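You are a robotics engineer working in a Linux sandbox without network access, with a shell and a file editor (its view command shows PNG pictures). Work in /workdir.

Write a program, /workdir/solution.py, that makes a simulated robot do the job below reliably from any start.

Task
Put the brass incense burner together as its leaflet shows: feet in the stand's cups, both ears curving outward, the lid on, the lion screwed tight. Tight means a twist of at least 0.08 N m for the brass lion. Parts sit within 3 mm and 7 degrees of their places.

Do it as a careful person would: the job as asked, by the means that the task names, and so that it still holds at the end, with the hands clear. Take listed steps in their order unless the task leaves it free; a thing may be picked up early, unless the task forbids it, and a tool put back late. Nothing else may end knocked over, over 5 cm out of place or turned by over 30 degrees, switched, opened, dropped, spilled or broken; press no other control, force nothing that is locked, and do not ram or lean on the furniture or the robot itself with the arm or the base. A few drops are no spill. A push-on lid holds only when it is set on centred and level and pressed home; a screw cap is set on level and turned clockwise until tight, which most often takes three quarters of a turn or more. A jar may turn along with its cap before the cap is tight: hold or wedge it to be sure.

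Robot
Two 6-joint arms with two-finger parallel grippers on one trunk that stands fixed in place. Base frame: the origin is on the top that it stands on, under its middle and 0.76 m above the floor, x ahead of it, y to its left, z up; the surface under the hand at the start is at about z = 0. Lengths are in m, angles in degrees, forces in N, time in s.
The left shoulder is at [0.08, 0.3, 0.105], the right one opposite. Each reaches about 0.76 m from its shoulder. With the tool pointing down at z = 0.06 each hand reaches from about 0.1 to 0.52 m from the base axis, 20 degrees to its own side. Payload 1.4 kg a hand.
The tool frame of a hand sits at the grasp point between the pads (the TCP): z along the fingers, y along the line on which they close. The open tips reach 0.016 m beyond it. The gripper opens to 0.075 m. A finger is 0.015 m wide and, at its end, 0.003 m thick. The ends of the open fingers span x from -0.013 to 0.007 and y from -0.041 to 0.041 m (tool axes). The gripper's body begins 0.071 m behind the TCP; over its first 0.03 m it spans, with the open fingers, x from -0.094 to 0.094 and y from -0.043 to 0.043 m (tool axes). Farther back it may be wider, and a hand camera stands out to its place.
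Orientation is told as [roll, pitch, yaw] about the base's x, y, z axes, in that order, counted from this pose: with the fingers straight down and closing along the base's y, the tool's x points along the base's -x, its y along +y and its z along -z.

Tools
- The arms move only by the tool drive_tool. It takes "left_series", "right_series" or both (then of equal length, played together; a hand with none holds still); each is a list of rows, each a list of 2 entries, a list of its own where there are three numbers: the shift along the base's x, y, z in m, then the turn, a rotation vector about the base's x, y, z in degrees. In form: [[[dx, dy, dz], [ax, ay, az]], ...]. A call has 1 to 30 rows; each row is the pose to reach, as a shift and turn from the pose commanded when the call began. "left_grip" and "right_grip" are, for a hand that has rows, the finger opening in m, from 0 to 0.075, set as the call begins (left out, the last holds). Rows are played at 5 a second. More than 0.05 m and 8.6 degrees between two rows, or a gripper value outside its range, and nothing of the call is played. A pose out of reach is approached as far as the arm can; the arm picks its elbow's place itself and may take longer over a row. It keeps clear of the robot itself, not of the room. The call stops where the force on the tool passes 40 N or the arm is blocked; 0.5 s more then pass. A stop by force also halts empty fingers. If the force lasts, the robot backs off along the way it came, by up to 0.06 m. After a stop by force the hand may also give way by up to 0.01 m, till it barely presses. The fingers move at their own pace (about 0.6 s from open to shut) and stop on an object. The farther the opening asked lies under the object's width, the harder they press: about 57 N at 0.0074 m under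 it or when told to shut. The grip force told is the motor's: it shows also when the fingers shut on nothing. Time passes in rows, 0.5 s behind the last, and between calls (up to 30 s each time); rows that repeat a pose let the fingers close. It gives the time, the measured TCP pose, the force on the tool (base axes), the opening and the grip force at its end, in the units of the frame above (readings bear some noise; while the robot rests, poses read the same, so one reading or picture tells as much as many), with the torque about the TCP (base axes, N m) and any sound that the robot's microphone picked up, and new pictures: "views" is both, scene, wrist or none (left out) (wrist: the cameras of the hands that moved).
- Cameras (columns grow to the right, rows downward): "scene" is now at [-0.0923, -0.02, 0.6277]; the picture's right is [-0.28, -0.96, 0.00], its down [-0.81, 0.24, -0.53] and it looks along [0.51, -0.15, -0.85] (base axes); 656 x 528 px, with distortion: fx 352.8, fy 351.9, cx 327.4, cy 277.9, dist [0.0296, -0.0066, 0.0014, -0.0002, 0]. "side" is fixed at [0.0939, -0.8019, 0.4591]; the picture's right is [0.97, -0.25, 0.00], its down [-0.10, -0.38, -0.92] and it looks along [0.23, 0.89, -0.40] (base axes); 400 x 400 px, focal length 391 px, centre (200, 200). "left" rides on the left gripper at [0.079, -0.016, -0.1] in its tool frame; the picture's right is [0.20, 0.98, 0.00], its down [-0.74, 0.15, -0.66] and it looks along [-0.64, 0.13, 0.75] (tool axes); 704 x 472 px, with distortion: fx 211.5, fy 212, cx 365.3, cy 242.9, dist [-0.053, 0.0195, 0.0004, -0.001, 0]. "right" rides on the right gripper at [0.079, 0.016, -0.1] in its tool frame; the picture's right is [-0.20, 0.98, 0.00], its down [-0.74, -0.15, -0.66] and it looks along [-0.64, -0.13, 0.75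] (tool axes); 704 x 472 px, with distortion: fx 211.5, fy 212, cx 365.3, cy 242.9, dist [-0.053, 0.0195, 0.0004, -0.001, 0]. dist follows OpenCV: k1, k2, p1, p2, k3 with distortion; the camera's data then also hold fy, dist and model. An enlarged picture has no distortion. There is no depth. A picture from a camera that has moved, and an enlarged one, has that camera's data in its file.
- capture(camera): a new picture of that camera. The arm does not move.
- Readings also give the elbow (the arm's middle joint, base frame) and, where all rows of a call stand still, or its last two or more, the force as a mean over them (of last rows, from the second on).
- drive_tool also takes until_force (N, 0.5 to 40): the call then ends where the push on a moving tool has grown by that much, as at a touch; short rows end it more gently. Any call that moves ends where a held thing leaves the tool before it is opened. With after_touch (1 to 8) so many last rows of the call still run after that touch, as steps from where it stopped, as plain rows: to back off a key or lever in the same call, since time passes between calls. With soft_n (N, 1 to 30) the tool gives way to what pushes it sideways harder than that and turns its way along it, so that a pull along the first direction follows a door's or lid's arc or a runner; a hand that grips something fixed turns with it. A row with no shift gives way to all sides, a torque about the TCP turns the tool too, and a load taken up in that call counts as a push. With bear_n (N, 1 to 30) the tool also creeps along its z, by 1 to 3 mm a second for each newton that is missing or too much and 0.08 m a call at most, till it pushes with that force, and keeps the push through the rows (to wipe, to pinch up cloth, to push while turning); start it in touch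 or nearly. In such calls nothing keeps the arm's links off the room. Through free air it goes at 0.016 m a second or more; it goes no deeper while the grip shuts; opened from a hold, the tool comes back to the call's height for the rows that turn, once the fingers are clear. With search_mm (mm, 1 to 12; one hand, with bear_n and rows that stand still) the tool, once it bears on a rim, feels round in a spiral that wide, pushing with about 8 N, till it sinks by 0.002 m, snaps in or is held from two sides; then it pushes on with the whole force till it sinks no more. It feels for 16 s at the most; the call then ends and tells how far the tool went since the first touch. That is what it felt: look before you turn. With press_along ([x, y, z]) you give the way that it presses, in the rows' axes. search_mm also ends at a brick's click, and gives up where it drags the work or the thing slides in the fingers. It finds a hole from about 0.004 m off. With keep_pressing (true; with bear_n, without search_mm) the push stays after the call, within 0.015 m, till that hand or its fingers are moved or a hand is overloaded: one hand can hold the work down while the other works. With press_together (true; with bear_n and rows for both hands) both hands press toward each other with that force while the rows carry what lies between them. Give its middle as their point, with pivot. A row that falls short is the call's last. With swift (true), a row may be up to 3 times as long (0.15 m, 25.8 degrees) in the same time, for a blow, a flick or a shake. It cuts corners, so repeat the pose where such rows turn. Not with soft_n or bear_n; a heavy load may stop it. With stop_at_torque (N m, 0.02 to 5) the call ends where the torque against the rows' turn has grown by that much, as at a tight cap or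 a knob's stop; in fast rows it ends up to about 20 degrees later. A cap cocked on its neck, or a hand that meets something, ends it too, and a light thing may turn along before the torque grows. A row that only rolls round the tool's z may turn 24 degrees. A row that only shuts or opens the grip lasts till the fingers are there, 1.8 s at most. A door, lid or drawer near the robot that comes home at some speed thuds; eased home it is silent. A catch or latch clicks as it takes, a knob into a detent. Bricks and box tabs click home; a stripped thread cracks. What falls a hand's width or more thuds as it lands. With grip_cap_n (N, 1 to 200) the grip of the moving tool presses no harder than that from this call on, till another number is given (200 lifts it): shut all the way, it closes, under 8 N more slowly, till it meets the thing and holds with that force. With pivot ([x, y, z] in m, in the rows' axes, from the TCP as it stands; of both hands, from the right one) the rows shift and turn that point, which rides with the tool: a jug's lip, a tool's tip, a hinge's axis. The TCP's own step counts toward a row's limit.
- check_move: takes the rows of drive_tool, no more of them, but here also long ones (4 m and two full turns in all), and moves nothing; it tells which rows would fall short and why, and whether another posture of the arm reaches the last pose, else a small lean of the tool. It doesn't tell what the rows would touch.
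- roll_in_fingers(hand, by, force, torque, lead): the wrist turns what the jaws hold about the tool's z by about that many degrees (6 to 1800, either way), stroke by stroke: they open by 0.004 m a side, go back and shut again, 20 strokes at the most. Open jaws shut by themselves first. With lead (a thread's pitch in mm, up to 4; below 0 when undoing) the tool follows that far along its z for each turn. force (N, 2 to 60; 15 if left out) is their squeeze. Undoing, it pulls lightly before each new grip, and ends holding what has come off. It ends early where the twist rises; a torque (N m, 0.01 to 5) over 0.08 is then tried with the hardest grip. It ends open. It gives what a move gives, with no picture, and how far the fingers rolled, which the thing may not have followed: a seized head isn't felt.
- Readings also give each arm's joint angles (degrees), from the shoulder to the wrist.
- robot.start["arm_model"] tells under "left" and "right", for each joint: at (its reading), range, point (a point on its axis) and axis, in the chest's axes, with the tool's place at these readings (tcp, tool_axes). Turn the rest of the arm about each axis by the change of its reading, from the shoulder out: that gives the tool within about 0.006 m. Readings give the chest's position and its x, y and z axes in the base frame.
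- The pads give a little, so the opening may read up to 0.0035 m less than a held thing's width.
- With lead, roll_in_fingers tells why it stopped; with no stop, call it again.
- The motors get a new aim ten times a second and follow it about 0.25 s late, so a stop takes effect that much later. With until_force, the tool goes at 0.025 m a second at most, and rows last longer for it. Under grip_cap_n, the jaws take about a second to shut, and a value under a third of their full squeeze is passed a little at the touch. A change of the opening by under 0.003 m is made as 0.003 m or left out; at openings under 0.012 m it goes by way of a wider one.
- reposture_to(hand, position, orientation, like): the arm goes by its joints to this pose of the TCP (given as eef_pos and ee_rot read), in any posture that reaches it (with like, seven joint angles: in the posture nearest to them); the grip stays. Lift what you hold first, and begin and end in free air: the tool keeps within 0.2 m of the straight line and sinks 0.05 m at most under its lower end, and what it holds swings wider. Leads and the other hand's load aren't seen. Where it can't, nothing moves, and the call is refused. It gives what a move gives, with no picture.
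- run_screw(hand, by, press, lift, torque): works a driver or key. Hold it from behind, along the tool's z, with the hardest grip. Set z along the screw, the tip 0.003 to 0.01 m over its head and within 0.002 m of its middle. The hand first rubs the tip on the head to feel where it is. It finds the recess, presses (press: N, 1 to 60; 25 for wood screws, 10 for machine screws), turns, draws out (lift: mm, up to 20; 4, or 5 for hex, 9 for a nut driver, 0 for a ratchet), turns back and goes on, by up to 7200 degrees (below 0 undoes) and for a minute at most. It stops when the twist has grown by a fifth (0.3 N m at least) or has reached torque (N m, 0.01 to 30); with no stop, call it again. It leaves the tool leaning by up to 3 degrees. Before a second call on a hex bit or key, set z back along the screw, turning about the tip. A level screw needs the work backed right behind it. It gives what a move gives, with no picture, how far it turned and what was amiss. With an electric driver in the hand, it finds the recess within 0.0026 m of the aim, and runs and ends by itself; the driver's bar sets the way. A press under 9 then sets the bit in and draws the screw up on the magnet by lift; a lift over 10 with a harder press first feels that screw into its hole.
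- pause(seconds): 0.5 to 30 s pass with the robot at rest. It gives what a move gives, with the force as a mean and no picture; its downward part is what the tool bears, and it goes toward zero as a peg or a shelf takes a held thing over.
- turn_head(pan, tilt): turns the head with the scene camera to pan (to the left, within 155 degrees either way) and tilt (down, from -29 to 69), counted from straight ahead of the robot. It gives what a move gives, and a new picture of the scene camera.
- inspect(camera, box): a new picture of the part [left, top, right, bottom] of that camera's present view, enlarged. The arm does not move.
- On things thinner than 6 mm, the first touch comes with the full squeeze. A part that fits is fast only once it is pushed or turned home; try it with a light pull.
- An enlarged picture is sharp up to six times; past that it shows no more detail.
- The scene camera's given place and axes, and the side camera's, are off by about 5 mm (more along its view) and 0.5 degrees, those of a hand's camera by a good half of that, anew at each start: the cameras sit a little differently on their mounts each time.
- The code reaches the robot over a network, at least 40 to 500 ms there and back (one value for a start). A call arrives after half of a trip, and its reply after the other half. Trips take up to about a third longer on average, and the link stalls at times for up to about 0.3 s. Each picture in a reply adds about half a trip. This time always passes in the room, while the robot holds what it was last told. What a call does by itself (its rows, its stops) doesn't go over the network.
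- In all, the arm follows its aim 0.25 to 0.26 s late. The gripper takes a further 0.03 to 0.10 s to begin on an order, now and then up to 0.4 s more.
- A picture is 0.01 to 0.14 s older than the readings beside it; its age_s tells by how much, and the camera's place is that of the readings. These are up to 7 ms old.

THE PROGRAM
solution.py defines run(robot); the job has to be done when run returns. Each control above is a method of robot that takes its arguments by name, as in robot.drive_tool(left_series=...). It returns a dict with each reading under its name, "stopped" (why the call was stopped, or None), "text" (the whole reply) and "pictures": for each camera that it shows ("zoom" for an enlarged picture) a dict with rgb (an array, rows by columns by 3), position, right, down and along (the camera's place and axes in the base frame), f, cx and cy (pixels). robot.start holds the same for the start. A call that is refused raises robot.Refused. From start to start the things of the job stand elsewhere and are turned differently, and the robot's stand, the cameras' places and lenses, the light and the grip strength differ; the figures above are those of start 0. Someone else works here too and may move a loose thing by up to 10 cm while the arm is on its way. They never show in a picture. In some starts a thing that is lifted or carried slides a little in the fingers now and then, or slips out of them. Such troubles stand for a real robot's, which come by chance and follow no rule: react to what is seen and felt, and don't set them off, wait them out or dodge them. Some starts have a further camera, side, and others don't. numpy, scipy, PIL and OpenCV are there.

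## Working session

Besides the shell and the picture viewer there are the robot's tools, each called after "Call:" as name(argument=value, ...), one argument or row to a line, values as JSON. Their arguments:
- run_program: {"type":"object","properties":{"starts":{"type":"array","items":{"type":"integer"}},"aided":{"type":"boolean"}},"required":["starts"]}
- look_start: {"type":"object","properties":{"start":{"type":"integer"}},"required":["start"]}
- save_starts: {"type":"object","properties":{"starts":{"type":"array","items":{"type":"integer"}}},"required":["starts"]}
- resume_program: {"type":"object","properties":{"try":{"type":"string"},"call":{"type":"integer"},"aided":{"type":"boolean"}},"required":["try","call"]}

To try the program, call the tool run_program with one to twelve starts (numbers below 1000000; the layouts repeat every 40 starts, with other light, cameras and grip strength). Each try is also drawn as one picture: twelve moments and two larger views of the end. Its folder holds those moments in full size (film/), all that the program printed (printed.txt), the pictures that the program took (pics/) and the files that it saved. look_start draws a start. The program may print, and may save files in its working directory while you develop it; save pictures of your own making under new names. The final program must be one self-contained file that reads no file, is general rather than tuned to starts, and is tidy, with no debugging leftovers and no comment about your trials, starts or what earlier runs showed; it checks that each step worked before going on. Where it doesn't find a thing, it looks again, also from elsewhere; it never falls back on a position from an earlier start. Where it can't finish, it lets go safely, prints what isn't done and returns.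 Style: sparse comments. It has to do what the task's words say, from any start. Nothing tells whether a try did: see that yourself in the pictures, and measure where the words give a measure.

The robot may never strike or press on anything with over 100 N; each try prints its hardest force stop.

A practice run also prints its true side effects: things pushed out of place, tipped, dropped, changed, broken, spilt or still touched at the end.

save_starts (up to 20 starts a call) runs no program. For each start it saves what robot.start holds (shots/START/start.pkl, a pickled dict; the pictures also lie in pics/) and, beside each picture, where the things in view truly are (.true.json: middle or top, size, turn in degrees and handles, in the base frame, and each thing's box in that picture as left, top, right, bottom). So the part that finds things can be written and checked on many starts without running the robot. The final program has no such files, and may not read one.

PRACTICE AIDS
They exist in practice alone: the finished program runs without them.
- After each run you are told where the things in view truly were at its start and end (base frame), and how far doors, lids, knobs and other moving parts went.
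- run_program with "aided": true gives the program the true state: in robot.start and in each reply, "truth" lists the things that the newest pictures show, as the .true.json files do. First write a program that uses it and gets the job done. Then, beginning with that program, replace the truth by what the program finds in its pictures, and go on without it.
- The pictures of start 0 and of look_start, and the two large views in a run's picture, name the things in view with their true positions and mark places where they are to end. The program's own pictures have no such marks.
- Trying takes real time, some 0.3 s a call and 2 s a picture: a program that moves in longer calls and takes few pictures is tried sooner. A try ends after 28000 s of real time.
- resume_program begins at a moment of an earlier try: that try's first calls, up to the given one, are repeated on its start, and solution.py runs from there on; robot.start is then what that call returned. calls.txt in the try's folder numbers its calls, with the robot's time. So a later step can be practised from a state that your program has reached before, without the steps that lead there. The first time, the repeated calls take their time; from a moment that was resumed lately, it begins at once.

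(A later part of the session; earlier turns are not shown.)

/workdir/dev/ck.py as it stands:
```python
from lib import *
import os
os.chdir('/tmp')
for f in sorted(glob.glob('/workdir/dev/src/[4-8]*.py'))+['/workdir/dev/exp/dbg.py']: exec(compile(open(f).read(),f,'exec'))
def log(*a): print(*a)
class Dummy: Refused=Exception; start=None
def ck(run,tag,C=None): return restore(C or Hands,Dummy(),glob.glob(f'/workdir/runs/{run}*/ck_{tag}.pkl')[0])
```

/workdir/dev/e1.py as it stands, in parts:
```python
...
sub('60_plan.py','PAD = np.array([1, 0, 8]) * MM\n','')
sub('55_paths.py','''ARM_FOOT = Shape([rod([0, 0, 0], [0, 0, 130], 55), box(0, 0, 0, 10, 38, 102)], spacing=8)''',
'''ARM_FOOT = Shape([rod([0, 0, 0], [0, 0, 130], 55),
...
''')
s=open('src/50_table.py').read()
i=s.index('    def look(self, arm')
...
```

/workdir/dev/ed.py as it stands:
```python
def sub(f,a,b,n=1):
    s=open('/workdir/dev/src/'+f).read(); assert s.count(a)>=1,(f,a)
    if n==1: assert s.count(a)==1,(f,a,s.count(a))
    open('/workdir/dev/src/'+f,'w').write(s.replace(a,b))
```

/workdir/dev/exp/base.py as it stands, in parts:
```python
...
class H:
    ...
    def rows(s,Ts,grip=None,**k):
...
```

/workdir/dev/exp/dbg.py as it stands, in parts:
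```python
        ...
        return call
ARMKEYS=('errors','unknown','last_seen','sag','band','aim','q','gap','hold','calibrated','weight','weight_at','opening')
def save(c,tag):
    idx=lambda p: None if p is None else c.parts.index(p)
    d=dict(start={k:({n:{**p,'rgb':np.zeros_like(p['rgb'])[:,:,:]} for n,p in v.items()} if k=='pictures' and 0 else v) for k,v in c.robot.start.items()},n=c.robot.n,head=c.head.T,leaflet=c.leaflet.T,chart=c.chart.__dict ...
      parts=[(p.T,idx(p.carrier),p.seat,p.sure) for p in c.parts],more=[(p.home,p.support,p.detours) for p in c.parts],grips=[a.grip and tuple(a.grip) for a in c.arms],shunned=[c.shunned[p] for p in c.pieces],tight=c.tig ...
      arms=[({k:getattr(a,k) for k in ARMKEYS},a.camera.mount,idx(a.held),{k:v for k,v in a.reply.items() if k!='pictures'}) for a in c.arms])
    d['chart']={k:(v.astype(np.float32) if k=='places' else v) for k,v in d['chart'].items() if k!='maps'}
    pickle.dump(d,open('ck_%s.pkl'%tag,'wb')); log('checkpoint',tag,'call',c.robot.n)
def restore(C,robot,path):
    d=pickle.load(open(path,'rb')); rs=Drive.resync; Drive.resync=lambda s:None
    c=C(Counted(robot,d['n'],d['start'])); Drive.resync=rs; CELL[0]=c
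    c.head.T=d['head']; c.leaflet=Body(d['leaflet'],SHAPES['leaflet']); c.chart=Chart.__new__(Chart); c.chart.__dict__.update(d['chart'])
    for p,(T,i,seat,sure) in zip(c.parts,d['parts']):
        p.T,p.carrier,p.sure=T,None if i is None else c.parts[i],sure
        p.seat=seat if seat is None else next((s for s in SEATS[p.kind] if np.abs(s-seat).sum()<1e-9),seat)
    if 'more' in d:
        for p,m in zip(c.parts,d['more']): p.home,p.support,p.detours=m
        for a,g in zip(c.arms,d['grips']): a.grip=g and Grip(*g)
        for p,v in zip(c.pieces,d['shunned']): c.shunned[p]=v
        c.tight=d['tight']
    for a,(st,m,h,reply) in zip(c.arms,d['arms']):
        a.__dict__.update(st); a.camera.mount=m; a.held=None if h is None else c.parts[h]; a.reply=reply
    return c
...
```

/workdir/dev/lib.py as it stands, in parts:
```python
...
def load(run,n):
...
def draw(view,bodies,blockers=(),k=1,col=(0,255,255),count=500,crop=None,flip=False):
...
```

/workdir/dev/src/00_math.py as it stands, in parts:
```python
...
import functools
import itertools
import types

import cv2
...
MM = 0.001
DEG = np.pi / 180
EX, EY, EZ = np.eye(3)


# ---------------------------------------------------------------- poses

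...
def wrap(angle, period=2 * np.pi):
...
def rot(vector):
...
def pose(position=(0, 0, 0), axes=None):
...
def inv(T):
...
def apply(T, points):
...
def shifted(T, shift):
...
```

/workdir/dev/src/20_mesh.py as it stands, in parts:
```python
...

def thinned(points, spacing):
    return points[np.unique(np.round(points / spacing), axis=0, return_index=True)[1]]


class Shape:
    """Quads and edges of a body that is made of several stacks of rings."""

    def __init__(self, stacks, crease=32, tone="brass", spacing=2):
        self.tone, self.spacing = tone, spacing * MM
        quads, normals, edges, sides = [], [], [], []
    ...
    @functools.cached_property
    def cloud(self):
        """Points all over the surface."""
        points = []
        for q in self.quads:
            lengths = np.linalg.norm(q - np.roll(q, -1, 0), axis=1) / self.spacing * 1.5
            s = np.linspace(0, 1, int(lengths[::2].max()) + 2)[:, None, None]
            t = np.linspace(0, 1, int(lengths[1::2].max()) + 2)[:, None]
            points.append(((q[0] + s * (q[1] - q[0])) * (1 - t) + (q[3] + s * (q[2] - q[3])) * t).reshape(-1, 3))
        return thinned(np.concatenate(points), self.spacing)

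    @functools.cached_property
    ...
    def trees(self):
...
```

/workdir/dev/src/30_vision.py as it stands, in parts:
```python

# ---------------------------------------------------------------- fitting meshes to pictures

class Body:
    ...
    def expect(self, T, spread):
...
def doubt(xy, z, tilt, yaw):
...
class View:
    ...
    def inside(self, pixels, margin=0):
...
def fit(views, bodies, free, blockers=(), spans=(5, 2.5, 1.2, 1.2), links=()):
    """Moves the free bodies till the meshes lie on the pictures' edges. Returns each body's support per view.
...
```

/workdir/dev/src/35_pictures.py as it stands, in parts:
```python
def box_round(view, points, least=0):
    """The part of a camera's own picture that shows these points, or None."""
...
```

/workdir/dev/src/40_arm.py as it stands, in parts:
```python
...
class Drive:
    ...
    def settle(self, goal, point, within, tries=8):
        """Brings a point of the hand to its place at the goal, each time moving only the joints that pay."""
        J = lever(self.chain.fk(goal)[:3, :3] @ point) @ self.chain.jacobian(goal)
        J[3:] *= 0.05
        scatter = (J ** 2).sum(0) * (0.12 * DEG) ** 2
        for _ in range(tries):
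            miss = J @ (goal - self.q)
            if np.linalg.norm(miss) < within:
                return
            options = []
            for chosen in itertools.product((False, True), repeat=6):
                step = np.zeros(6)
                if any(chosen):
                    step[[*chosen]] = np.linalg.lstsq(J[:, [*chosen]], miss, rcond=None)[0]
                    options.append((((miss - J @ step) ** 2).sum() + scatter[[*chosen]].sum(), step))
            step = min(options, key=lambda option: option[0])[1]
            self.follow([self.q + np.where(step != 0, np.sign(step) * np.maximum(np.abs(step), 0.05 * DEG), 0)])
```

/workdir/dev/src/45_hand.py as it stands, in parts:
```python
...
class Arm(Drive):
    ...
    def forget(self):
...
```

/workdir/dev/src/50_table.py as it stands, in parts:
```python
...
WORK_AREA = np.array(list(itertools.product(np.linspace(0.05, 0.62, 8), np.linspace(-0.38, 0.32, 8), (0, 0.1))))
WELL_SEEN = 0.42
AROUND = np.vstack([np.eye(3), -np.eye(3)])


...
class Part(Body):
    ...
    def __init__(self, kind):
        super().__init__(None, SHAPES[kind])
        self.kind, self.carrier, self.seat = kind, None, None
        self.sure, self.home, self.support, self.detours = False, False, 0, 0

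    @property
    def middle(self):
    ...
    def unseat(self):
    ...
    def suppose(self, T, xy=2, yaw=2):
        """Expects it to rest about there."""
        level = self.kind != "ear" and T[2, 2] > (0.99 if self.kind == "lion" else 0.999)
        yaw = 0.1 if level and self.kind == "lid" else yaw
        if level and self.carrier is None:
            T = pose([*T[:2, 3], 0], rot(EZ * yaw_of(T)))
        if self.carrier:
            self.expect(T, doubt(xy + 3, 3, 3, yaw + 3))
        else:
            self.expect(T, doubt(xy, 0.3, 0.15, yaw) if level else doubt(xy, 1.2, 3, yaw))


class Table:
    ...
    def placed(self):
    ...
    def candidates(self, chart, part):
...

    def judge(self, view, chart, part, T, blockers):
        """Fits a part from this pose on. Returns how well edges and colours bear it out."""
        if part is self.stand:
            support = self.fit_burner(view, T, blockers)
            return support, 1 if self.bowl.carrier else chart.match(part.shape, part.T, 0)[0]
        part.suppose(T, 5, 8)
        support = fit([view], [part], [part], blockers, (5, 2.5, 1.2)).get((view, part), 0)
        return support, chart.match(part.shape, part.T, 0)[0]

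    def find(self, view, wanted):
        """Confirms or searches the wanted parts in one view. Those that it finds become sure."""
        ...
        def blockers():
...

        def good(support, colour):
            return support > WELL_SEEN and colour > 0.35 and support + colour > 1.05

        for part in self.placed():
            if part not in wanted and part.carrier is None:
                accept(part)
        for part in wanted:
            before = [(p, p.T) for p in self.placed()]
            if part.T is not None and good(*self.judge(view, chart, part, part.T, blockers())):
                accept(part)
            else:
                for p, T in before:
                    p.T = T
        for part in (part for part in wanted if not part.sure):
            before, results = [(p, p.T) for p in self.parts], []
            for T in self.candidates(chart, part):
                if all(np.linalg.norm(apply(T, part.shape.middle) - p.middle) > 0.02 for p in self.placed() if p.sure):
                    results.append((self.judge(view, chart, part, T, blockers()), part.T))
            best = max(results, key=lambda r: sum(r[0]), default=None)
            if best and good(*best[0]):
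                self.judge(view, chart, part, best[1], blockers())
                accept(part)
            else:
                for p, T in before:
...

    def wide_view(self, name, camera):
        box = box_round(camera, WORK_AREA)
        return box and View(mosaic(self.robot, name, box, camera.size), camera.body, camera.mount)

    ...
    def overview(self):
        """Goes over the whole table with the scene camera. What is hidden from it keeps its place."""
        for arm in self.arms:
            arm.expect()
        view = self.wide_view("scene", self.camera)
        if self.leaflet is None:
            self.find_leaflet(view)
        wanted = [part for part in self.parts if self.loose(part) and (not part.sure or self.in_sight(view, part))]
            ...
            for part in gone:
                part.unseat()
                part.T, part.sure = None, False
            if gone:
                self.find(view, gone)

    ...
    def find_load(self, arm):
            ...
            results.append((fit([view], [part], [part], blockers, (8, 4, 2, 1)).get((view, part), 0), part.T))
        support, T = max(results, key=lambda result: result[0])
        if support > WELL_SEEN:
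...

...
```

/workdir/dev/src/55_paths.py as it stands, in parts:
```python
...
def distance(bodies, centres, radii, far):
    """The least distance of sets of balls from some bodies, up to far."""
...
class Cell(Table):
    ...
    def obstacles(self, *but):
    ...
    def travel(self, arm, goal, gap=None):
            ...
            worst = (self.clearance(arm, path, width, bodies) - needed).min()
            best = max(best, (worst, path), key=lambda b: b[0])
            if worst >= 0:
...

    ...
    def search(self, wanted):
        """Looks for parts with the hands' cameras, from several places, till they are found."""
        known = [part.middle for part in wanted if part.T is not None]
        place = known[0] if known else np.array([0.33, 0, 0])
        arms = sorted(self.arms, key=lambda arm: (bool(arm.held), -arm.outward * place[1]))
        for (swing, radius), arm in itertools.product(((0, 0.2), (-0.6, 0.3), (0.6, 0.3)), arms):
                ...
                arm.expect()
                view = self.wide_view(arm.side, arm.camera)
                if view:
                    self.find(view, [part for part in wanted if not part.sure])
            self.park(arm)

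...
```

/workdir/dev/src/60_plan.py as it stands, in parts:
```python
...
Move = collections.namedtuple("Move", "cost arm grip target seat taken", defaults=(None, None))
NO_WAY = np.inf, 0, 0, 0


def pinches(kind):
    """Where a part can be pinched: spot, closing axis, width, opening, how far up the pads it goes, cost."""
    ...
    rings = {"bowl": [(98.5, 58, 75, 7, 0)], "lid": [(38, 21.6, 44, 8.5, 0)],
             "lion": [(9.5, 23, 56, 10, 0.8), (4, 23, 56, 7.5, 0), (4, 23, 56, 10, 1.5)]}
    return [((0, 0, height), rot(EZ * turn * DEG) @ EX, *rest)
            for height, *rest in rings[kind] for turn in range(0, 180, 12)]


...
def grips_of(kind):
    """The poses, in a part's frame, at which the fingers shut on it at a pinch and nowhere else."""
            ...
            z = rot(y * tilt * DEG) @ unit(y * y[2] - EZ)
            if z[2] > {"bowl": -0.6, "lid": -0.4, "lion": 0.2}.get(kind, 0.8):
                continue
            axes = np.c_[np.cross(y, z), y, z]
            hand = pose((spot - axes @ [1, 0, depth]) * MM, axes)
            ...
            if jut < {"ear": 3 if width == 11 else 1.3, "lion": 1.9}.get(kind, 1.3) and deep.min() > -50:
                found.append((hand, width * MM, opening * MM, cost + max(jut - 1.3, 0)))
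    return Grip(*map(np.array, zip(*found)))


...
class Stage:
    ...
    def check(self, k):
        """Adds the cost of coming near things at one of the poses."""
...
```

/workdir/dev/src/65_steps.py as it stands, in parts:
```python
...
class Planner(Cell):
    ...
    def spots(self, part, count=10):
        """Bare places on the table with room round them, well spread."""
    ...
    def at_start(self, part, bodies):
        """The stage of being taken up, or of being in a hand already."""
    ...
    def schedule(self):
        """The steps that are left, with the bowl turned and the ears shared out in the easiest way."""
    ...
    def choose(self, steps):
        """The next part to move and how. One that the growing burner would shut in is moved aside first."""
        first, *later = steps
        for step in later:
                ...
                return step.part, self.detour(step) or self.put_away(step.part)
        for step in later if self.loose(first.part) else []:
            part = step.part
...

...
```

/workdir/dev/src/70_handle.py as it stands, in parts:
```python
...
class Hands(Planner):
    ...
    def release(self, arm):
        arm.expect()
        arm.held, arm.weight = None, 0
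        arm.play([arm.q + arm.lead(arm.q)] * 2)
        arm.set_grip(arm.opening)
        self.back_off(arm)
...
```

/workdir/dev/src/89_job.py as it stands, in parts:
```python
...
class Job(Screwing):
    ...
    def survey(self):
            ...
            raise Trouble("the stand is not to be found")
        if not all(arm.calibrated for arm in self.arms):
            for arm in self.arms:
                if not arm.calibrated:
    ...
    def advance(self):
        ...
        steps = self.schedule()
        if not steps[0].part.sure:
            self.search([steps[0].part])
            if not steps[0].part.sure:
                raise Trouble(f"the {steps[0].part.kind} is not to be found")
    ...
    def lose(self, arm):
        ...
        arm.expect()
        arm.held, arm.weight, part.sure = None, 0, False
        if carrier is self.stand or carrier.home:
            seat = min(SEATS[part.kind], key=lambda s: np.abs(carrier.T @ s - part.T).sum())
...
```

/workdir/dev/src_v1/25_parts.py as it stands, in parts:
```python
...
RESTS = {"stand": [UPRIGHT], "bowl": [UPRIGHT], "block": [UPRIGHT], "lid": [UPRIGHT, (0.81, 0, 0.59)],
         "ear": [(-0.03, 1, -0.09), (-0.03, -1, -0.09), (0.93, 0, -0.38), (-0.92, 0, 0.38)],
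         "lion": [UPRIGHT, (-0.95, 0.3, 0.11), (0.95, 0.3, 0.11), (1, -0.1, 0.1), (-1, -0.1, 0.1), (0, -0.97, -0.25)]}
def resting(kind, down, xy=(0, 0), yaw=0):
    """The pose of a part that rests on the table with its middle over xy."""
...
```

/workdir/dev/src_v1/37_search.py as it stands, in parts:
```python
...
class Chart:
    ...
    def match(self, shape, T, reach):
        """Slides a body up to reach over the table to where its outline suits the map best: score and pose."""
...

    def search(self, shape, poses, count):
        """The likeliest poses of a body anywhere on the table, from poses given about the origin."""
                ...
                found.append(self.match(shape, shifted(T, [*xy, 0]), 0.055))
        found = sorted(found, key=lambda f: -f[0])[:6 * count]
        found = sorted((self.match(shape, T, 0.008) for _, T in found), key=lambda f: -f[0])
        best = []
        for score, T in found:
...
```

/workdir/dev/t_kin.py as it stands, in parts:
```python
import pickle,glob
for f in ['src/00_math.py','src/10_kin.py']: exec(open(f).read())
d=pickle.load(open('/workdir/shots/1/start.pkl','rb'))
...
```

```bash
cd /workdir/dev; cat > e2.py <<'E'
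from ed import sub
sub('20_mesh.py','''def thinned(points, spacing):
    return points[np.unique(np.round(points / spacing), axis=0, return_index=True)[1]]
''','''def thinned(points, spacing):
    return points[np.unique(np.round(points[:, :3] / spacing), axis=0, return_index=True)[1]]


def directions(count):
    """Unit vectors spread evenly over the sphere."""
    z, turn = (2 * np.arange(count) + 1) / count - 1, np.arange(count) * np.pi * (3 - 5 ** 0.5)
    return np.c_[np.sqrt(1 - z * z) * np.cos(turn), np.sqrt(1 - z * z) * np.sin(turn), z]
''')
sub('20_mesh.py','''    def cloud(self):
        """Points all over the surface."""
        points = []
        for q in self.quads:
''','''    def surface(self):
        """Points all over the surface, each with its normal."""
        points = []
        for q, normal in zip(self.quads, self.normals):
''')
sub('20_mesh.py','''            points.append(((q[0] + s * (q[1] - q[0])) * (1 - t) + (q[3] + s * (q[2] - q[3])) * t).reshape(-1, 3))
        return thinned(np.concatenate(points), self.spacing)
''','''            grid = ((q[0] + s * (q[1] - q[0])) * (1 - t) + (q[3] + s * (q[2] - q[3])) * t).reshape(-1, 3)
            points.append(np.c_[grid, np.broadcast_to(normal, grid.shape)])
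        return thinned(np.concatenate(points), self.spacing)

    @functools.cached_property
    def cloud(self):
        return self.surface[:, :3].copy()
''')
open('src/20_mesh.py','a').write('''
    def depth(self, points):
        """How deep the deepest of these points lies inside."""
        nearest = self.surface[self.trees[0].query(points)[1]]
        return ((nearest[:, :3] - points) * nearest[:, 3:]).sum(1).max()
''')
sub('37_search.py','''    def search(self, shape, poses, count):''','''    def at_height(self, shape, T, height=0):
        """The pose slid along the line of sight till the body's lowest point is at this height."""
        ray = apply(T, shape.middle) - self.eye
        return shifted(T, ray / ray[2] * (height - apply(T, shape.hull)[:, 2].min()))

    def tip(self, shape, T):
        """Tips a body about till its outline suits the map best: score and pose."""
        best = self.match(shape, T, 0.008)
        for angle, axis in itertools.product((14, 14, 7), AROUND):
            tipped = best[1] @ pose(shape.middle, rot(axis * angle * DEG)) @ pose(-shape.middle)
            best = max(best, self.match(shape, self.at_height(shape, tipped), 0.006), key=first)
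        return best

    def search(self, shape, poses, count):''')
sub('50_table.py','AROUND = np.vstack([np.eye(3), -np.eye(3)])\n','')
sub('00_math.py','EX, EY, EZ = np.eye(3)\n','EX, EY, EZ = np.eye(3)\nAROUND = np.vstack([np.eye(3), -np.eye(3)])\nfirst = operator.itemgetter(0)\n')
sub('00_math.py','import itertools\n','import itertools\nimport operator\n')
sub('37_search.py','''        found = sorted(found, key=lambda f: -f[0])[:6 * count]
        found = sorted((self.match(shape, T, 0.008) for _, T in found), key=lambda f: -f[0])
''','''        found = sorted(found, key=first, reverse=True)[:6 * count]
        found = sorted((self.match(shape, T, 0.008) for _, T in found), key=first, reverse=True)
''')
sub('50_table.py','key=lambda result: result[0]','key=first')
sub('80_screw.py','key=lambda result: result[0]','key=first')
sub('55_paths.py','key=lambda b: b[0]','key=first')
sub('40_arm.py','key=lambda option: option[0]','key=first')
sub('65_steps.py','''        first, *later = steps''','''        due, *later = steps''')
s=open('src/65_steps.py').read().replace('first.part','due.part').replace('(first)','(due)'); open('src/65_steps.py','w').write(s)

sub('50_table.py','''        self.sure, self.home, self.support, self.detours = False, False, 0, 0
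''','''        self.sure, self.astray, self.home, self.support, self.detours = False, False, False, 0, 0
        self.last_place = np.array([0.33, 0, 0])
''')
sub('50_table.py','doubt(xy, 1.2, 3, yaw))','doubt(xy, 0.6 * xy, 1.5 * yaw, yaw) if self.astray else doubt(xy, 1.2, 3, yaw))')
sub('50_table.py','''    def judge(self, view''','''    def tumbled(self, view, chart, part, blockers):
        """Poses in which a part that has fallen may lie, also leaning on or on top of something."""
        shape, supports = part.shape, [body for body in self.placed() if body.sure]
        poses = [resting(part.kind, down, yaw=yaw * DEG) for down in directions(50) for yaw in range(0, 360, 30)]
        for _, T in chart.search(shape, poses, 14):
            part.expect(chart.tip(shape, T)[1], doubt(6, 6, 12, 12))
            fit([view], [part], [part], blockers[:-len(supports) or None], (8, 4, 2))
            for height in np.arange(0, 0.04, 0.002):
                T = chart.at_height(shape, part.T, height)
                if all(body.shape.depth(apply(inv(body.T) @ T, shape.sparse)) < 2 * MM for body in supports):
                    yield T
                    break

    def judge(self, view''')
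E
python3 e2.py; grep -n "first" src/*.py | cut -c1-140
```

```text
src/00_math.py:19:first = operator.itemgetter(0)
src/25_parts.py:68:# Which of its own directions points down when a part rests on the table, the usual ways first.
src/37_search.py:99:            best = max(best, self.match(shape, self.at_height(shape, tipped), 0.006), key=first)
src/37_search.py:113:        found = sorted(found, key=first, reverse=True)[:6 * count]
src/37_search.py:114:        found = sorted((self.match(shape, T, 0.008) for _, T in found), key=first, reverse=True)
src/40_arm.py:98:            step = min(options, key=first)[1]
src/50_table.py:273:        support, T = max(results, key=first)
src/55_paths.py:76:        """Takes the first route to these joint angles that keeps clear of everything."""
src/55_paths.py:91:            best = max(best, (worst, path), key=first)
src/60_plan.py:90:    """The cheapest way through these stages: its cost, and its first leg's arm, grip and end pose by number."""
src/65_steps.py:171:        """The next part to move and how. One that the growing burner would shut in is moved aside first."""
src/70_handle.py:5:# How deep each part goes into its seat, its weight, and the height of the end that goes in first.
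src/80_screw.py:72:            lion.support, lion.T = max(results, key=first)
```

```bash
cd /workdir/dev; cat > e3.py <<'E'
from ed import sub
sub('50_table.py','''    def tumbled(self, view, chart, part, blockers):''','''    def tumbled(self, view, chart, part, screens):''')
sub('50_table.py','blockers[:-len(supports) or None]','screens')
sub('50_table.py','''        def good(support, colour):
            return support > WELL_SEEN and colour > 0.35 and support + colour > 1.05
''','''        def good(support, colour, least=WELL_SEEN):
            return support > least and colour > 0.35 and support + colour > 1.05
''')
sub('50_table.py','''            if part.T is not None and good(*self.judge(view, chart, part, part.T, blockers())):
''','''            least = 0.55 if part.astray else WELL_SEEN
            if part.T is not None and good(*self.judge(view, chart, part, part.T, blockers()), least):
''')
sub('50_table.py','''            before, results = [(p, p.T) for p in self.parts], []
            for T in self.candidates(chart, part):
''','''            before, results = [(p, p.T) for p in self.parts], []
            poses = self.candidates(chart, part) + ([] if part.T is None else [part.T])
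            if part.astray and part in self.pieces:
                poses += self.tumbled(view, chart, part, screens)
            for T in poses:
''')
sub('50_table.py','''        box = box_round(camera, WORK_AREA)
''','''        strays = [part.last_place * [1, 1, 0] + AROUND * [0.25, 0.25, 0] for part in self.parts if part.astray]
        box = box_round(camera, np.vstack([WORK_AREA, *strays]))
''')
sub('55_paths.py','''        known = [part.middle for part in wanted if part.T is not None]
        place = known[0] if known else np.array([0.33, 0, 0])
''','''        if not wanted:
            return
        place = wanted[0].last_place if wanted[0].T is None else wanted[0].middle
''')
sub('55_paths.py','''                view = self.wide_view(arm.side, arm.camera)
                if view:
                    self.find(view, [part for part in wanted if not part.sure])
''','''                for name, camera in ((arm.side, arm.camera), ("scene", self.camera)):
                    missing = [part for part in wanted if not part.sure]
                    if view := missing and self.wide_view(name, camera):
                        self.find(view, missing)
''')
sub('89_job.py','''        arm.held, arm.weight, part.sure = None, 0, False
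''','''        arm.held, arm.weight = None, 0
        part.sure, part.astray, part.last_place = False, True, part.middle
''')
sub('89_job.py','''            if not steps[0].part.sure:
                raise''','''            if not steps[0].part.sure:
                steps[0].part.astray = True
                raise''')
sub('89_job.py','''        if not all(arm.calibrated for arm in self.arms):
''','''        for arm in self.arms:
            if arm.misses % 3 == 2 and not arm.held:
                arm.forget()
        if not all(arm.calibrated for arm in self.arms):
''')
sub('70_handle.py','''        part.unseat()
        arm.held''','''        part.unseat()
        part.astray = False
        arm.held''')
sub('50_table.py','''                part.T, part.sure = None, False
''','''                part.T, part.sure, part.astray = None, False, True
''')
sub('exp/../../exp/dbg.py',"'calibrated',","'calibrated','misses',") if 0 else None
E
python3 e3.py; sed -i "s/'hold','calibrated',/'hold','calibrated','misses',/; s/more=\[(p.home,p.support,p.detours) for p in c.parts\]/more=[(p.home,p.support,p.detours) for p in c.parts],stray=[(p.astray,p.last_place) for p in c.parts]/" exp/dbg.py
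python3 - <<'E'
s=open('/workdir/dev/exp/dbg.py').read()
s=s.replace("        for p,v in zip(c.pieces,d['shunned']): c.shunned[p]=v\n","        for p,v in zip(c.pieces,d['shunned']):\n            if v.shape==c.shunned[p].shape: c.shunned[p]=v\n        for p,m in zip(c.parts,d.get('stray',[])): p.astray,p.last_place=m\n")
open('/workdir/dev/exp/dbg.py','w').write(s)
E
sed -n 40,52p ../runs/026_start7/calls.txt; ls ../runs/026_start7/pics | grep png | sed -n 20,40p | tr '\n' ' '; sed -n 68,80p ../runs/026_start2/calls.txt | tr '\n' ';'; ls ../runs/026_start2/pics | grep png | sed -n 30,50p | tr '\n' ' '
```

```text
40 94.6 s drive_tool
41 95.6 s drive_tool
42 96.9 s drive_tool
43 98.5 s drive_tool
44 102.4 s drive_tool
45 107.0 s drive_tool
46 107.1 s inspect
47 107.2 s inspect
48 107.3 s inspect
49 107.5 s inspect
50 116.1 s drive_tool
51 116.2 s inspect
52 116.3 s inspect
034_zoom.png 035_zoom.png 037_zoom.png 038_zoom.png 045_zoom.png 046_zoom.png 057_zoom.png 058_zoom.png 059_zoom.png 060_zoom.png 063_zoom.png 064_zoom.png 065_zoom.png 066_zoom.png 067_zoom.png 068_zoom.png 072_zoom.png 073_zoom.png 074_zoom.png 075_zoom.png 076_zoom.png 68 186.1 s drive_tool;69 187.7 s drive_tool;70 189.4 s drive_tool;71 192.5 s drive_tool;72 199.4 s drive_tool;73 202.7 s drive_tool;74 203.2 s inspect;75 203.7 s inspect;76 204.3 s inspect;77 204.8 s inspect;78 214.2 s drive_tool;79 214.6 s inspect;80 215.1 s inspect;068_zoom.png 069_zoom.png 070_zoom.png 071_zoom.png 075_zoom.png 076_zoom.png 078_zoom.png 079_zoom.png 094_zoom.png 095_zoom.png 096_zoom.png 097_zoom.png 100_zoom.png 101_zoom.png 102_zoom.png 103_zoom.png 107_zoom.png 108_zoom.png 109_zoom.png 110_zoom.png 111_zoom.png 
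```

```bash
cd /workdir/dev; cat > t41.py <<'E'
from ck import *
for run,tag,ns in (('026_start7','02',[57,58,59,60]),('026_start2','03',[94,95,96,97])):
    c=ck(run,tag,Job); it=iter(ns)
    c.robot.r.inspect=lambda **k: {'pictures':{'zoom':load(run,next(it))}}
    for a in c.arms: a.expect()
    v=c.wide_view('scene',c.camera); c.bowl.astray=True
    J=c.judge; res=[]
    def judge(*a):
        r=J(*a); res.append((round(r[0],2),round(r[1],2),round(np.arccos(a[2].T[2,2])/DEG))); return r
    c.judge=judge
    t=time.time(); c.find(v,[c.bowl]); print(run,c.bowl.sure,c.bowl.sure and c.bowl.middle,time.time()-t,res)
    if c.bowl.sure: Image.fromarray(draw(v,[c.bowl],crop=40,k=2)).save(f'/tmp/{run}.png')
    c.judge=J; save(c,run)
E
export OMP_NUM_THREADS=1 OPENBLAS_NUM_THREADS=1; python3 t41.py 2>&1 | sed 's/np.float64//g' | cut -c1-600
```

```text
026_start7 False False 11.415546894073486 [((0.23), 0.66, 0), ((0.23), 0.65, 0), ((0.25), 0.65, 0)]
checkpoint 026_start7 call 53
026_start2 False False 7.839624643325806 [((0.25), 0.76, 0), ((0.24), 0.73, 0), ((0.21), 0.67, 0)]
checkpoint 026_start2 call 81
```

```bash
cd /workdir/dev; cat > e4.py <<'E'
from ed import sub
sub('20_mesh.py','''        nearest = self.surface[self.trees[0].query(points)[1]]
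        return ((nearest[:, :3] - points) * nearest[:, 3:]).sum(1).max()
''','''        points = points[(np.abs(points - self.middle) < self.half).all(1)]
        distances, index = self.trees[0].query(points)
        depths = ((self.cloud[index] - points) * self.surface[index, 3:]).sum(1)
        return depths[depths > 0.8 * distances].max(initial=0)
''')
E
python3 e4.py; export OMP_NUM_THREADS=1 OPENBLAS_NUM_THREADS=1; python3 t41.py 2>&1 | sed 's/np.float64//g' | cut -c1-600; python3 -c "
from PIL import Image
a=[Image.open('/tmp/026_start%d.png'%i) for i in (7,2)]; M=Image.new('RGB',(sum(i.width for i in a),max(i.height for i in a))); M.paste(a[0],(0,0)); M.paste(a[1],(a[0].width,0)); M.save('/tmp/m.png')"
```

```text
026_start7 True [ 0.3 -0.3  0. ] 8.856189250946045 [((0.23), 0.66, 0), ((0.23), 0.65, 0), ((0.25), 0.65, 0), ((0.67), 0.86, 77), ((0.38), 0.8, 133), ((0.32), 0.72, 128), ((0.28), 0.71, 71), ((0.27), 0.72, 137), ((0.41), 0.73, 78), ((0.24), 0.66, 28), ((0.28), 0.71, 140), ((0.24), 0.72, 120), ((0.34), 0.81, 134), ((0.24), 0.72, 121), ((0.21), 0.67, 39), ((0.25), 0.68, 147), ((0.26), 0.7, 136), ((0.67), 0.86, 77)]
checkpoint 026_start7 call 53
026_start2 True [ 0.2 -0.2  0.1] 6.073965549468994 [((0.25), 0.76, 0), ((0.24), 0.73, 0), ((0.21), 0.67, 0), ((0.63), 0.85, 32), ((0.34), 0.82, 145), ((0.28), 0.78, 144), ((0.33), 0.83, 142), ((0.35), 0.81, 151), ((0.32), 0.79, 149), ((0.28), 0.77, 28), ((0.27), 0.74, 103), ((0.28), 0.74, 118), ((0.63), 0.86, 32), ((0.33), 0.81, 150), ((0.33), 0.79, 150), ((0.43), 0.73, 32), ((0.29), 0.77, 28), ((0.63), 0.86, 32)]
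checkpoint 026_start2 call 81
```

View /tmp/m.png

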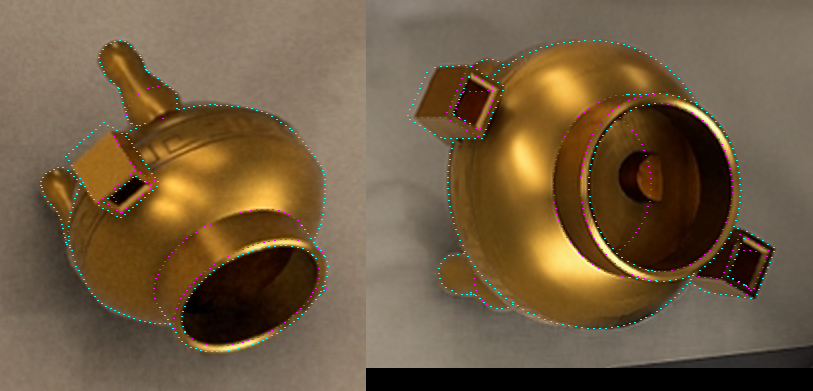

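```bash
cd /workdir/dev; cat > e5.py <<'E'
from ed import sub
sub('60_plan.py','''    return [((0, 0, height), rot(EZ * turn * DEG) @ EX, *rest)
            for height, *rest in rings[kind] for turn in range(0, 180, 12)]
''','''    head = [((0, -7, 35.7), axis, 22.5, 48, 7, 4) for axis in directions(70)[35:] if kind == "lion"]
    return head + [((0, 0, height), rot(EZ * turn * DEG) @ EX, *rest)
                   for height, *rest in rings[kind] for turn in range(0, 180, 12)]
''')
sub('60_plan.py','''            if z[2] > {"bowl": -0.6, "lid": -0.4, "lion": 0.2}.get(kind, 0.8):
                continue
''','''            usual, steepest = STEEPNESS[kind]
            if z[2] > steepest:
                continue
''')
sub('60_plan.py','''                found.append((hand, width * MM, opening * MM, cost + max(jut - 1.3, 0)))
''','''                odd = 5 * (z[2] > usual) + 3 * (kind == "bowl" and axes[2, 0] > 0.25)
                found.append((hand, width * MM, opening * MM, cost + odd + max(jut - 1.3, 0)))
''')
sub('60_plan.py','''NO_WAY = np.inf, 0, 0, 0
''','''NO_WAY = np.inf, 0, 0, 0
# How far the fingers may point up a part's own axis: as a rule, and at the most.
STEEPNESS = {"bowl": (-0.6, 0.45), "lid": (-0.4, 0.3), "lion": (0.2, 0.6), "ear": (0.8, 0.8)}
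''')
E
python3 e5.py; cat > t42.py <<'E'
from ck import *
for k in ('bowl','lid','lion','ear'):
    t=time.time(); g=grips_of(k); print(k,len(g.hand),np.unique(np.floor(g.cost),return_counts=True),'%.1fs'%(time.time()-t))
g=grips_of('lion'); h=np.abs(g.width-0.0225)<1e-6
ax,n=np.unique(np.round(g.hand[h,:3,1]*np.sign(g.hand[h,2:3,1]),2),axis=0,return_counts=True); print(np.c_[ax*100,n].astype(int).tolist())
c=ck('026_start6','10',Job); print(c.lion.middle*1000,c.lion.T[2,:3])
for a in c.arms: a.expect()
t=time.time(); p,m=c.choose(c.schedule()); print(p.kind,m.cost,m.grip.width,m.seat is not None,time.time()-t)
E
export OMP_NUM_THREADS=1 OPENBLAS_NUM_THREADS=1; python3 t42.py
```

```text
bowl 595 (array([0, 3, 5, 8]), array([270, 150, 129,  46])) 0.3s
lid 641 (array([0, 5]), array([480, 161])) 0.2s
lion 1516 (array([0., 1., 2., 4., 5., 6., 7., 9.]), array([628, 452,  11,  81, 172, 156,   1,  15])) 0.8s
ear 300 (array([0., 1., 2.]), array([134, 150,  16])) 0.1s
[[-68, 73, 1, 10], [67, 74, 7, 18], [73, 52, 44, 11], [94, 26, 21, 57]]
[353.4 -98.5  11.3] [ 1.  -0.3 -0.1]Traceback (most recent call last):
  File "/workdir/dev/t42.py", line 8, in <module>
    t=time.time(); p,m=c.choose(c.schedule()); print(p.kind,m.cost,m.grip.width,m.seat is not None,time.time()-t)
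                       ~~~~~~~~^^^^^^^^^^^^^^
  File "/workdir/dev/src/65_steps.py", line 187, in choose
    return self.make_room(due.part)
           ~~~~~~~~~~~~~~^^^^^^^^^^
  File "/workdir/dev/src/65_steps.py", line 206, in make_room
    return mover, self.put_away(mover)
                  ~~~~~~~~~~~~~^^^^^^^
  File "/workdir/dev/src/65_steps.py", line 196, in put_away
    raise Trouble(f"there is no way to move the {part.kind}")
ck.Trouble: there is no way to move the lion
```

```bash
cd /workdir/dev; cat > t43.py <<'E'
from ck import *
c=ck('026_start6','10',Job)
for a in c.arms: a.expect()
p=c.lion; st=c.at_start(p,c.obstacles(p)); print(np.isfinite(st.costs).sum(2).ravel()); st.check(0); print(np.isfinite(st.costs).sum(2).ravel(), st.costs.min())
print([(x*100,round(s,3)) for x,s in c.spots(p)])
print(p.T[:3,:3], [ (b.shape.radius.round(3), round(float(distance([b],apply(p.T,p.shape.sparse)[None],0,0.2)[0]),3)) for b in c.obstacles(p)])
for bs in ([],[c.block],[c.bowl,*c.ears,c.lid,c.stand]):
    st=c.at_start(p,bs); st.check(0); print(np.isfinite(st.costs).sum(2).ravel())
E
export OMP_NUM_THREADS=1 OPENBLAS_NUM_THREADS=1; python3 t43.py
```

```text
[ 76 137]
[0 0] inf
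[(array([ 28., -24.], dtype=float32), np.float64(0.148)), (array([ 24., -19.], dtype=float32), np.float64(0.117)), (array([ 30., -18.], dtype=float32), np.float64(0.094)), (array([ 20., -14.], dtype=float32), np.float64(0.091)), (array([22., 24.], dtype=float32), np.float64(0.089)), (array([ 22., -25.], dtype=float32), np.float64(0.088)), (array([ 15., -10.], dtype=float32), np.float64(0.087)), (array([22., 30.], dtype=float32), np.float64(0.078)), (array([13., 10.], dtype=float32), np.float64(0.074)), (array([14., -3.], dtype=float32), np.float64(0.068))]
[[-0.3 -1.   0. ]
 [-0.1  0.  -1. ]
 [ 1.  -0.3 -0.1]] [(np.float64(0.066), 0.055), (np.float64(0.07), 0.083), (np.float64(0.038), 0.137), (np.float64(0.08), 0.012), (np.float64(0.045), 0.18), (np.float64(0.045), 0.095), (np.float64(0.335), 0.2), (np.float64(0.307), 0.2), (np.float64(0.127), 0.2), (np.float64(0.127), 0.2)]
[ 6 18]
[0 0]
[0 2]
```

```bash
cd /workdir/dev; cat > e6.py <<'E'
from ed import sub
sub('60_plan.py','''    head = [((0, -7, 35.7), axis, 22.5, 48, 7, 4) for axis in directions(70)[35:] if kind == "lion"]
    return head + [((0, 0, height), rot(EZ * turn * DEG) @ EX, *rest)
                   for height, *rest in rings[kind] for turn in range(0, 180, 12)]
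''','''    found = [((0, 0, height), rot(EZ * turn * DEG) @ EX, *rest)
             for height, *rest in rings[kind] for turn in range(0, 180, 12)]
    if kind == "lion":
        found += [((0, -5, 23.5), EZ, 47, 64, 9, 2), ((0, 0, 31), EY, 41, 58, 9, 4), ((0, -6, 35.5), EX, 24, 40, 8, 3)]
    return found
''')
sub('60_plan.py','''(4, 23, 56, 10, 1.5)]}''','''(4, 23, 36, 10, 1.5)]}''')
E
python3 e6.py; cat > t44.py <<'E'
from ck import *
rng=np.random.default_rng(0)
kind=sys.argv[1]; N=int(sys.argv[2]); rows=[]
for run,tag in (('026_start6','10'),('026_start8','08'),('026_start0','07'),('026_start3','07')):
    c=ck(run,tag,Job)
    for a in c.arms: a.expect()
    p={'lion':c.lion,'lid':c.lid,'ear':c.ears[0]}[kind]; p.unseat(); n=0
    if kind!='lion': c.lion.T=None
    if kind=='ear': c.lid.unseat(); c.lid.T=None
    bodies=c.obstacles(p)
    while n<N:
        r,a=rng.uniform(0.07,0.2),rng.uniform(0,2*np.pi); i=rng.integers(len(RESTS[kind]))
        p.T=resting(kind,RESTS[kind][i],c.stand.T[:2,3]+r*np.array([np.cos(a),np.sin(a)]),rng.uniform(0,7))
        P=apply(p.T,p.shape.sparse); d=distance(bodies,P[None],0,0.2)[0]
        if d<0.002 or apply(inv(c.leaflet.T),p.middle)[1]>0 or any(b.shape.depth(apply(inv(b.T),P))>0 for b in bodies): continue
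        n+=1; st=c.at_start(p,bodies); st.check(0); tot=(st.costs+st.grips.cost)
        rows.append((r,wrap(a),d,i,np.isfinite(tot).sum(),tot.min(),*p.middle[:2],st.grips.width[tot.min((0,1)).argmin()]))
R=np.array(rows); ok=R[:,4]>0; print('ok',ok.mean())
for lo,hi in ((0.07,0.1),(0.1,0.14),(0.14,0.2)):
    m=(R[:,0]>lo)&(R[:,0]<=hi); print(lo,hi,m.sum(),'front',ok[m&(abs(R[:,1])>1.57)].mean().round(2),'back',ok[m&(abs(R[:,1])<1.57)].mean().round(2))
print('by rest',[ok[R[:,3]==i].mean().round(2) for i in range(len(RESTS[kind]))]); print('widths',np.unique(R[ok,8],return_counts=True))
print('fails r,az,d,rest',[(round(r*100),round(a/DEG),round(d*1000),int(i)) for r,a,d,i in R[~ok,:4]][:40])
E
export OMP_NUM_THREADS=1 OPENBLAS_NUM_THREADS=1; python3 t43.py | head -2; python3 t44.py lion 60 | sed 's/np.float64//g'
```

```text
[125 155]
[0 3] 1.98973009358192
ok 0.7833333333333333
0.07 0.1 34 front 0.48 back 0.54
0.1 0.14 88 front 0.82 back 0.66
0.14 0.2 118 front 0.87 back 0.93
by rest [(0.87), (0.78), (0.8), (0.77), (0.74), (0.75)]
widths (array([0., 0., 0.]), array([180,   3,   5]))
fails r,az,d,rest [(12, 71, 32, 1), (8, -98, 5, 4), (11, 66, 26, 2), (9, -119, 13, 0), (15, 70, 14, 4), (11, 68, 33, 5), (9, 26, 2, 4), (15, 71, 21, 4), (14, 41, 5, 5), (17, -155, 9, 5), (8, 171, 4, 0), (13, -149, 16, 5), (18, -168, 44, 4), (9, -117, 10, 4), (17, -160, 30, 4), (9, 113, 4, 3), (19, 123, 7, 1), (16, -59, 69, 2), (10, -61, 17, 2), (15, -167, 44, 4), (17, -173, 28, 3), (10, -110, 12, 2), (10, -131, 19, 0), (12, -152, 30, 1), (11, 109, 30, 1), (13, -176, 37, 0), (15, -100, 23, 1), (11, -97, 26, 4), (10, -126, 9, 3), (9, -69, 2, 1), (12, -140, 13, 5), (8, 116, 3, 4), (9, 152, 9, 3), (13, 80, 41, 2), (10, -70, 22, 4), (12, -14, 36, 1), (9, 81, 3, 5), (10, -158, 7, 4), (10, 89, 14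, 1), (10, -112, 7, 5)]
```

```bash
cd /workdir/dev; export OMP_NUM_THREADS=1 OPENBLAS_NUM_THREADS=1; (python3 t44.py ear 40 | sed 's/np.float64//g' | cut -c1-400) & (python3 t44.py lid 40 | sed 's/np.float64//g' | cut -c1-400 > /tmp/lid.txt); wait; cat /tmp/lid.txt
```

```text
ok 0.76875
0.07 0.1 16 front 0.09 back 0.6
0.1 0.14 59 front 0.69 back 0.81
0.14 0.2 85 front 0.82 back 0.97
by rest [(0.78), (0.86), (0.69), (0.72)]
widths (array([0., 0., 0.]), array([70,  9, 44]))
fails r,az,d,rest [(15, -26, 6, 1), (8, -98, 3, 2), (9, -119, 21, 0), (8, 142, 17, 0), (13, -177, 24, 2), (10, 130, 2, 1), (17, -155, 5, 3), (13, -149, 16, 3), (18, -168, 34, 2), (20, 126, 5, 3), (9, -99, 12, 0), (9, -117, 16, 2), (17, -160, 31, 2), (15, 172, 5, 0), (15, -167, 24, 3), (17, -173, 9, 2), (10, -131, 13, 0), (12, -152, 34, 1), (12, -131, 12, 3), (7, 174, 3, 0), (19, 158, 2, 2), (10, -
ok 0.5875
0.07 0.1 12 front 0.2 back 0.0
0.1 0.14 64 front 0.57 back 0.52
0.14 0.2 84 front 0.57 back 0.83
by rest [(0.97), (0.23)]
widths (array([0.]), array([94]))
fails r,az,d,rest [(16, -164, 64, 1), (11, 152, 27, 1), (12, -1, 19, 1), (11, 175, 27, 1), (12, -154, 20, 1), (15, 122, 66, 1), (15, 108, 45, 1), (12, -96, 36, 1), (17, -139, 83, 1), (18, 150, 63, 1), (12, 28, 17, 1), (11, -107, 22, 1), (11, 97, 25, 1), (11, 66, 14, 0), (18, -120, 94, 1), (15, 70, 2, 1), (8, -7, 2, 1), (11, 68, 28, 1), (10, -152, 10, 1), (9, 140, 11, 1), (18, -132, 99, 1), (13, -1
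```

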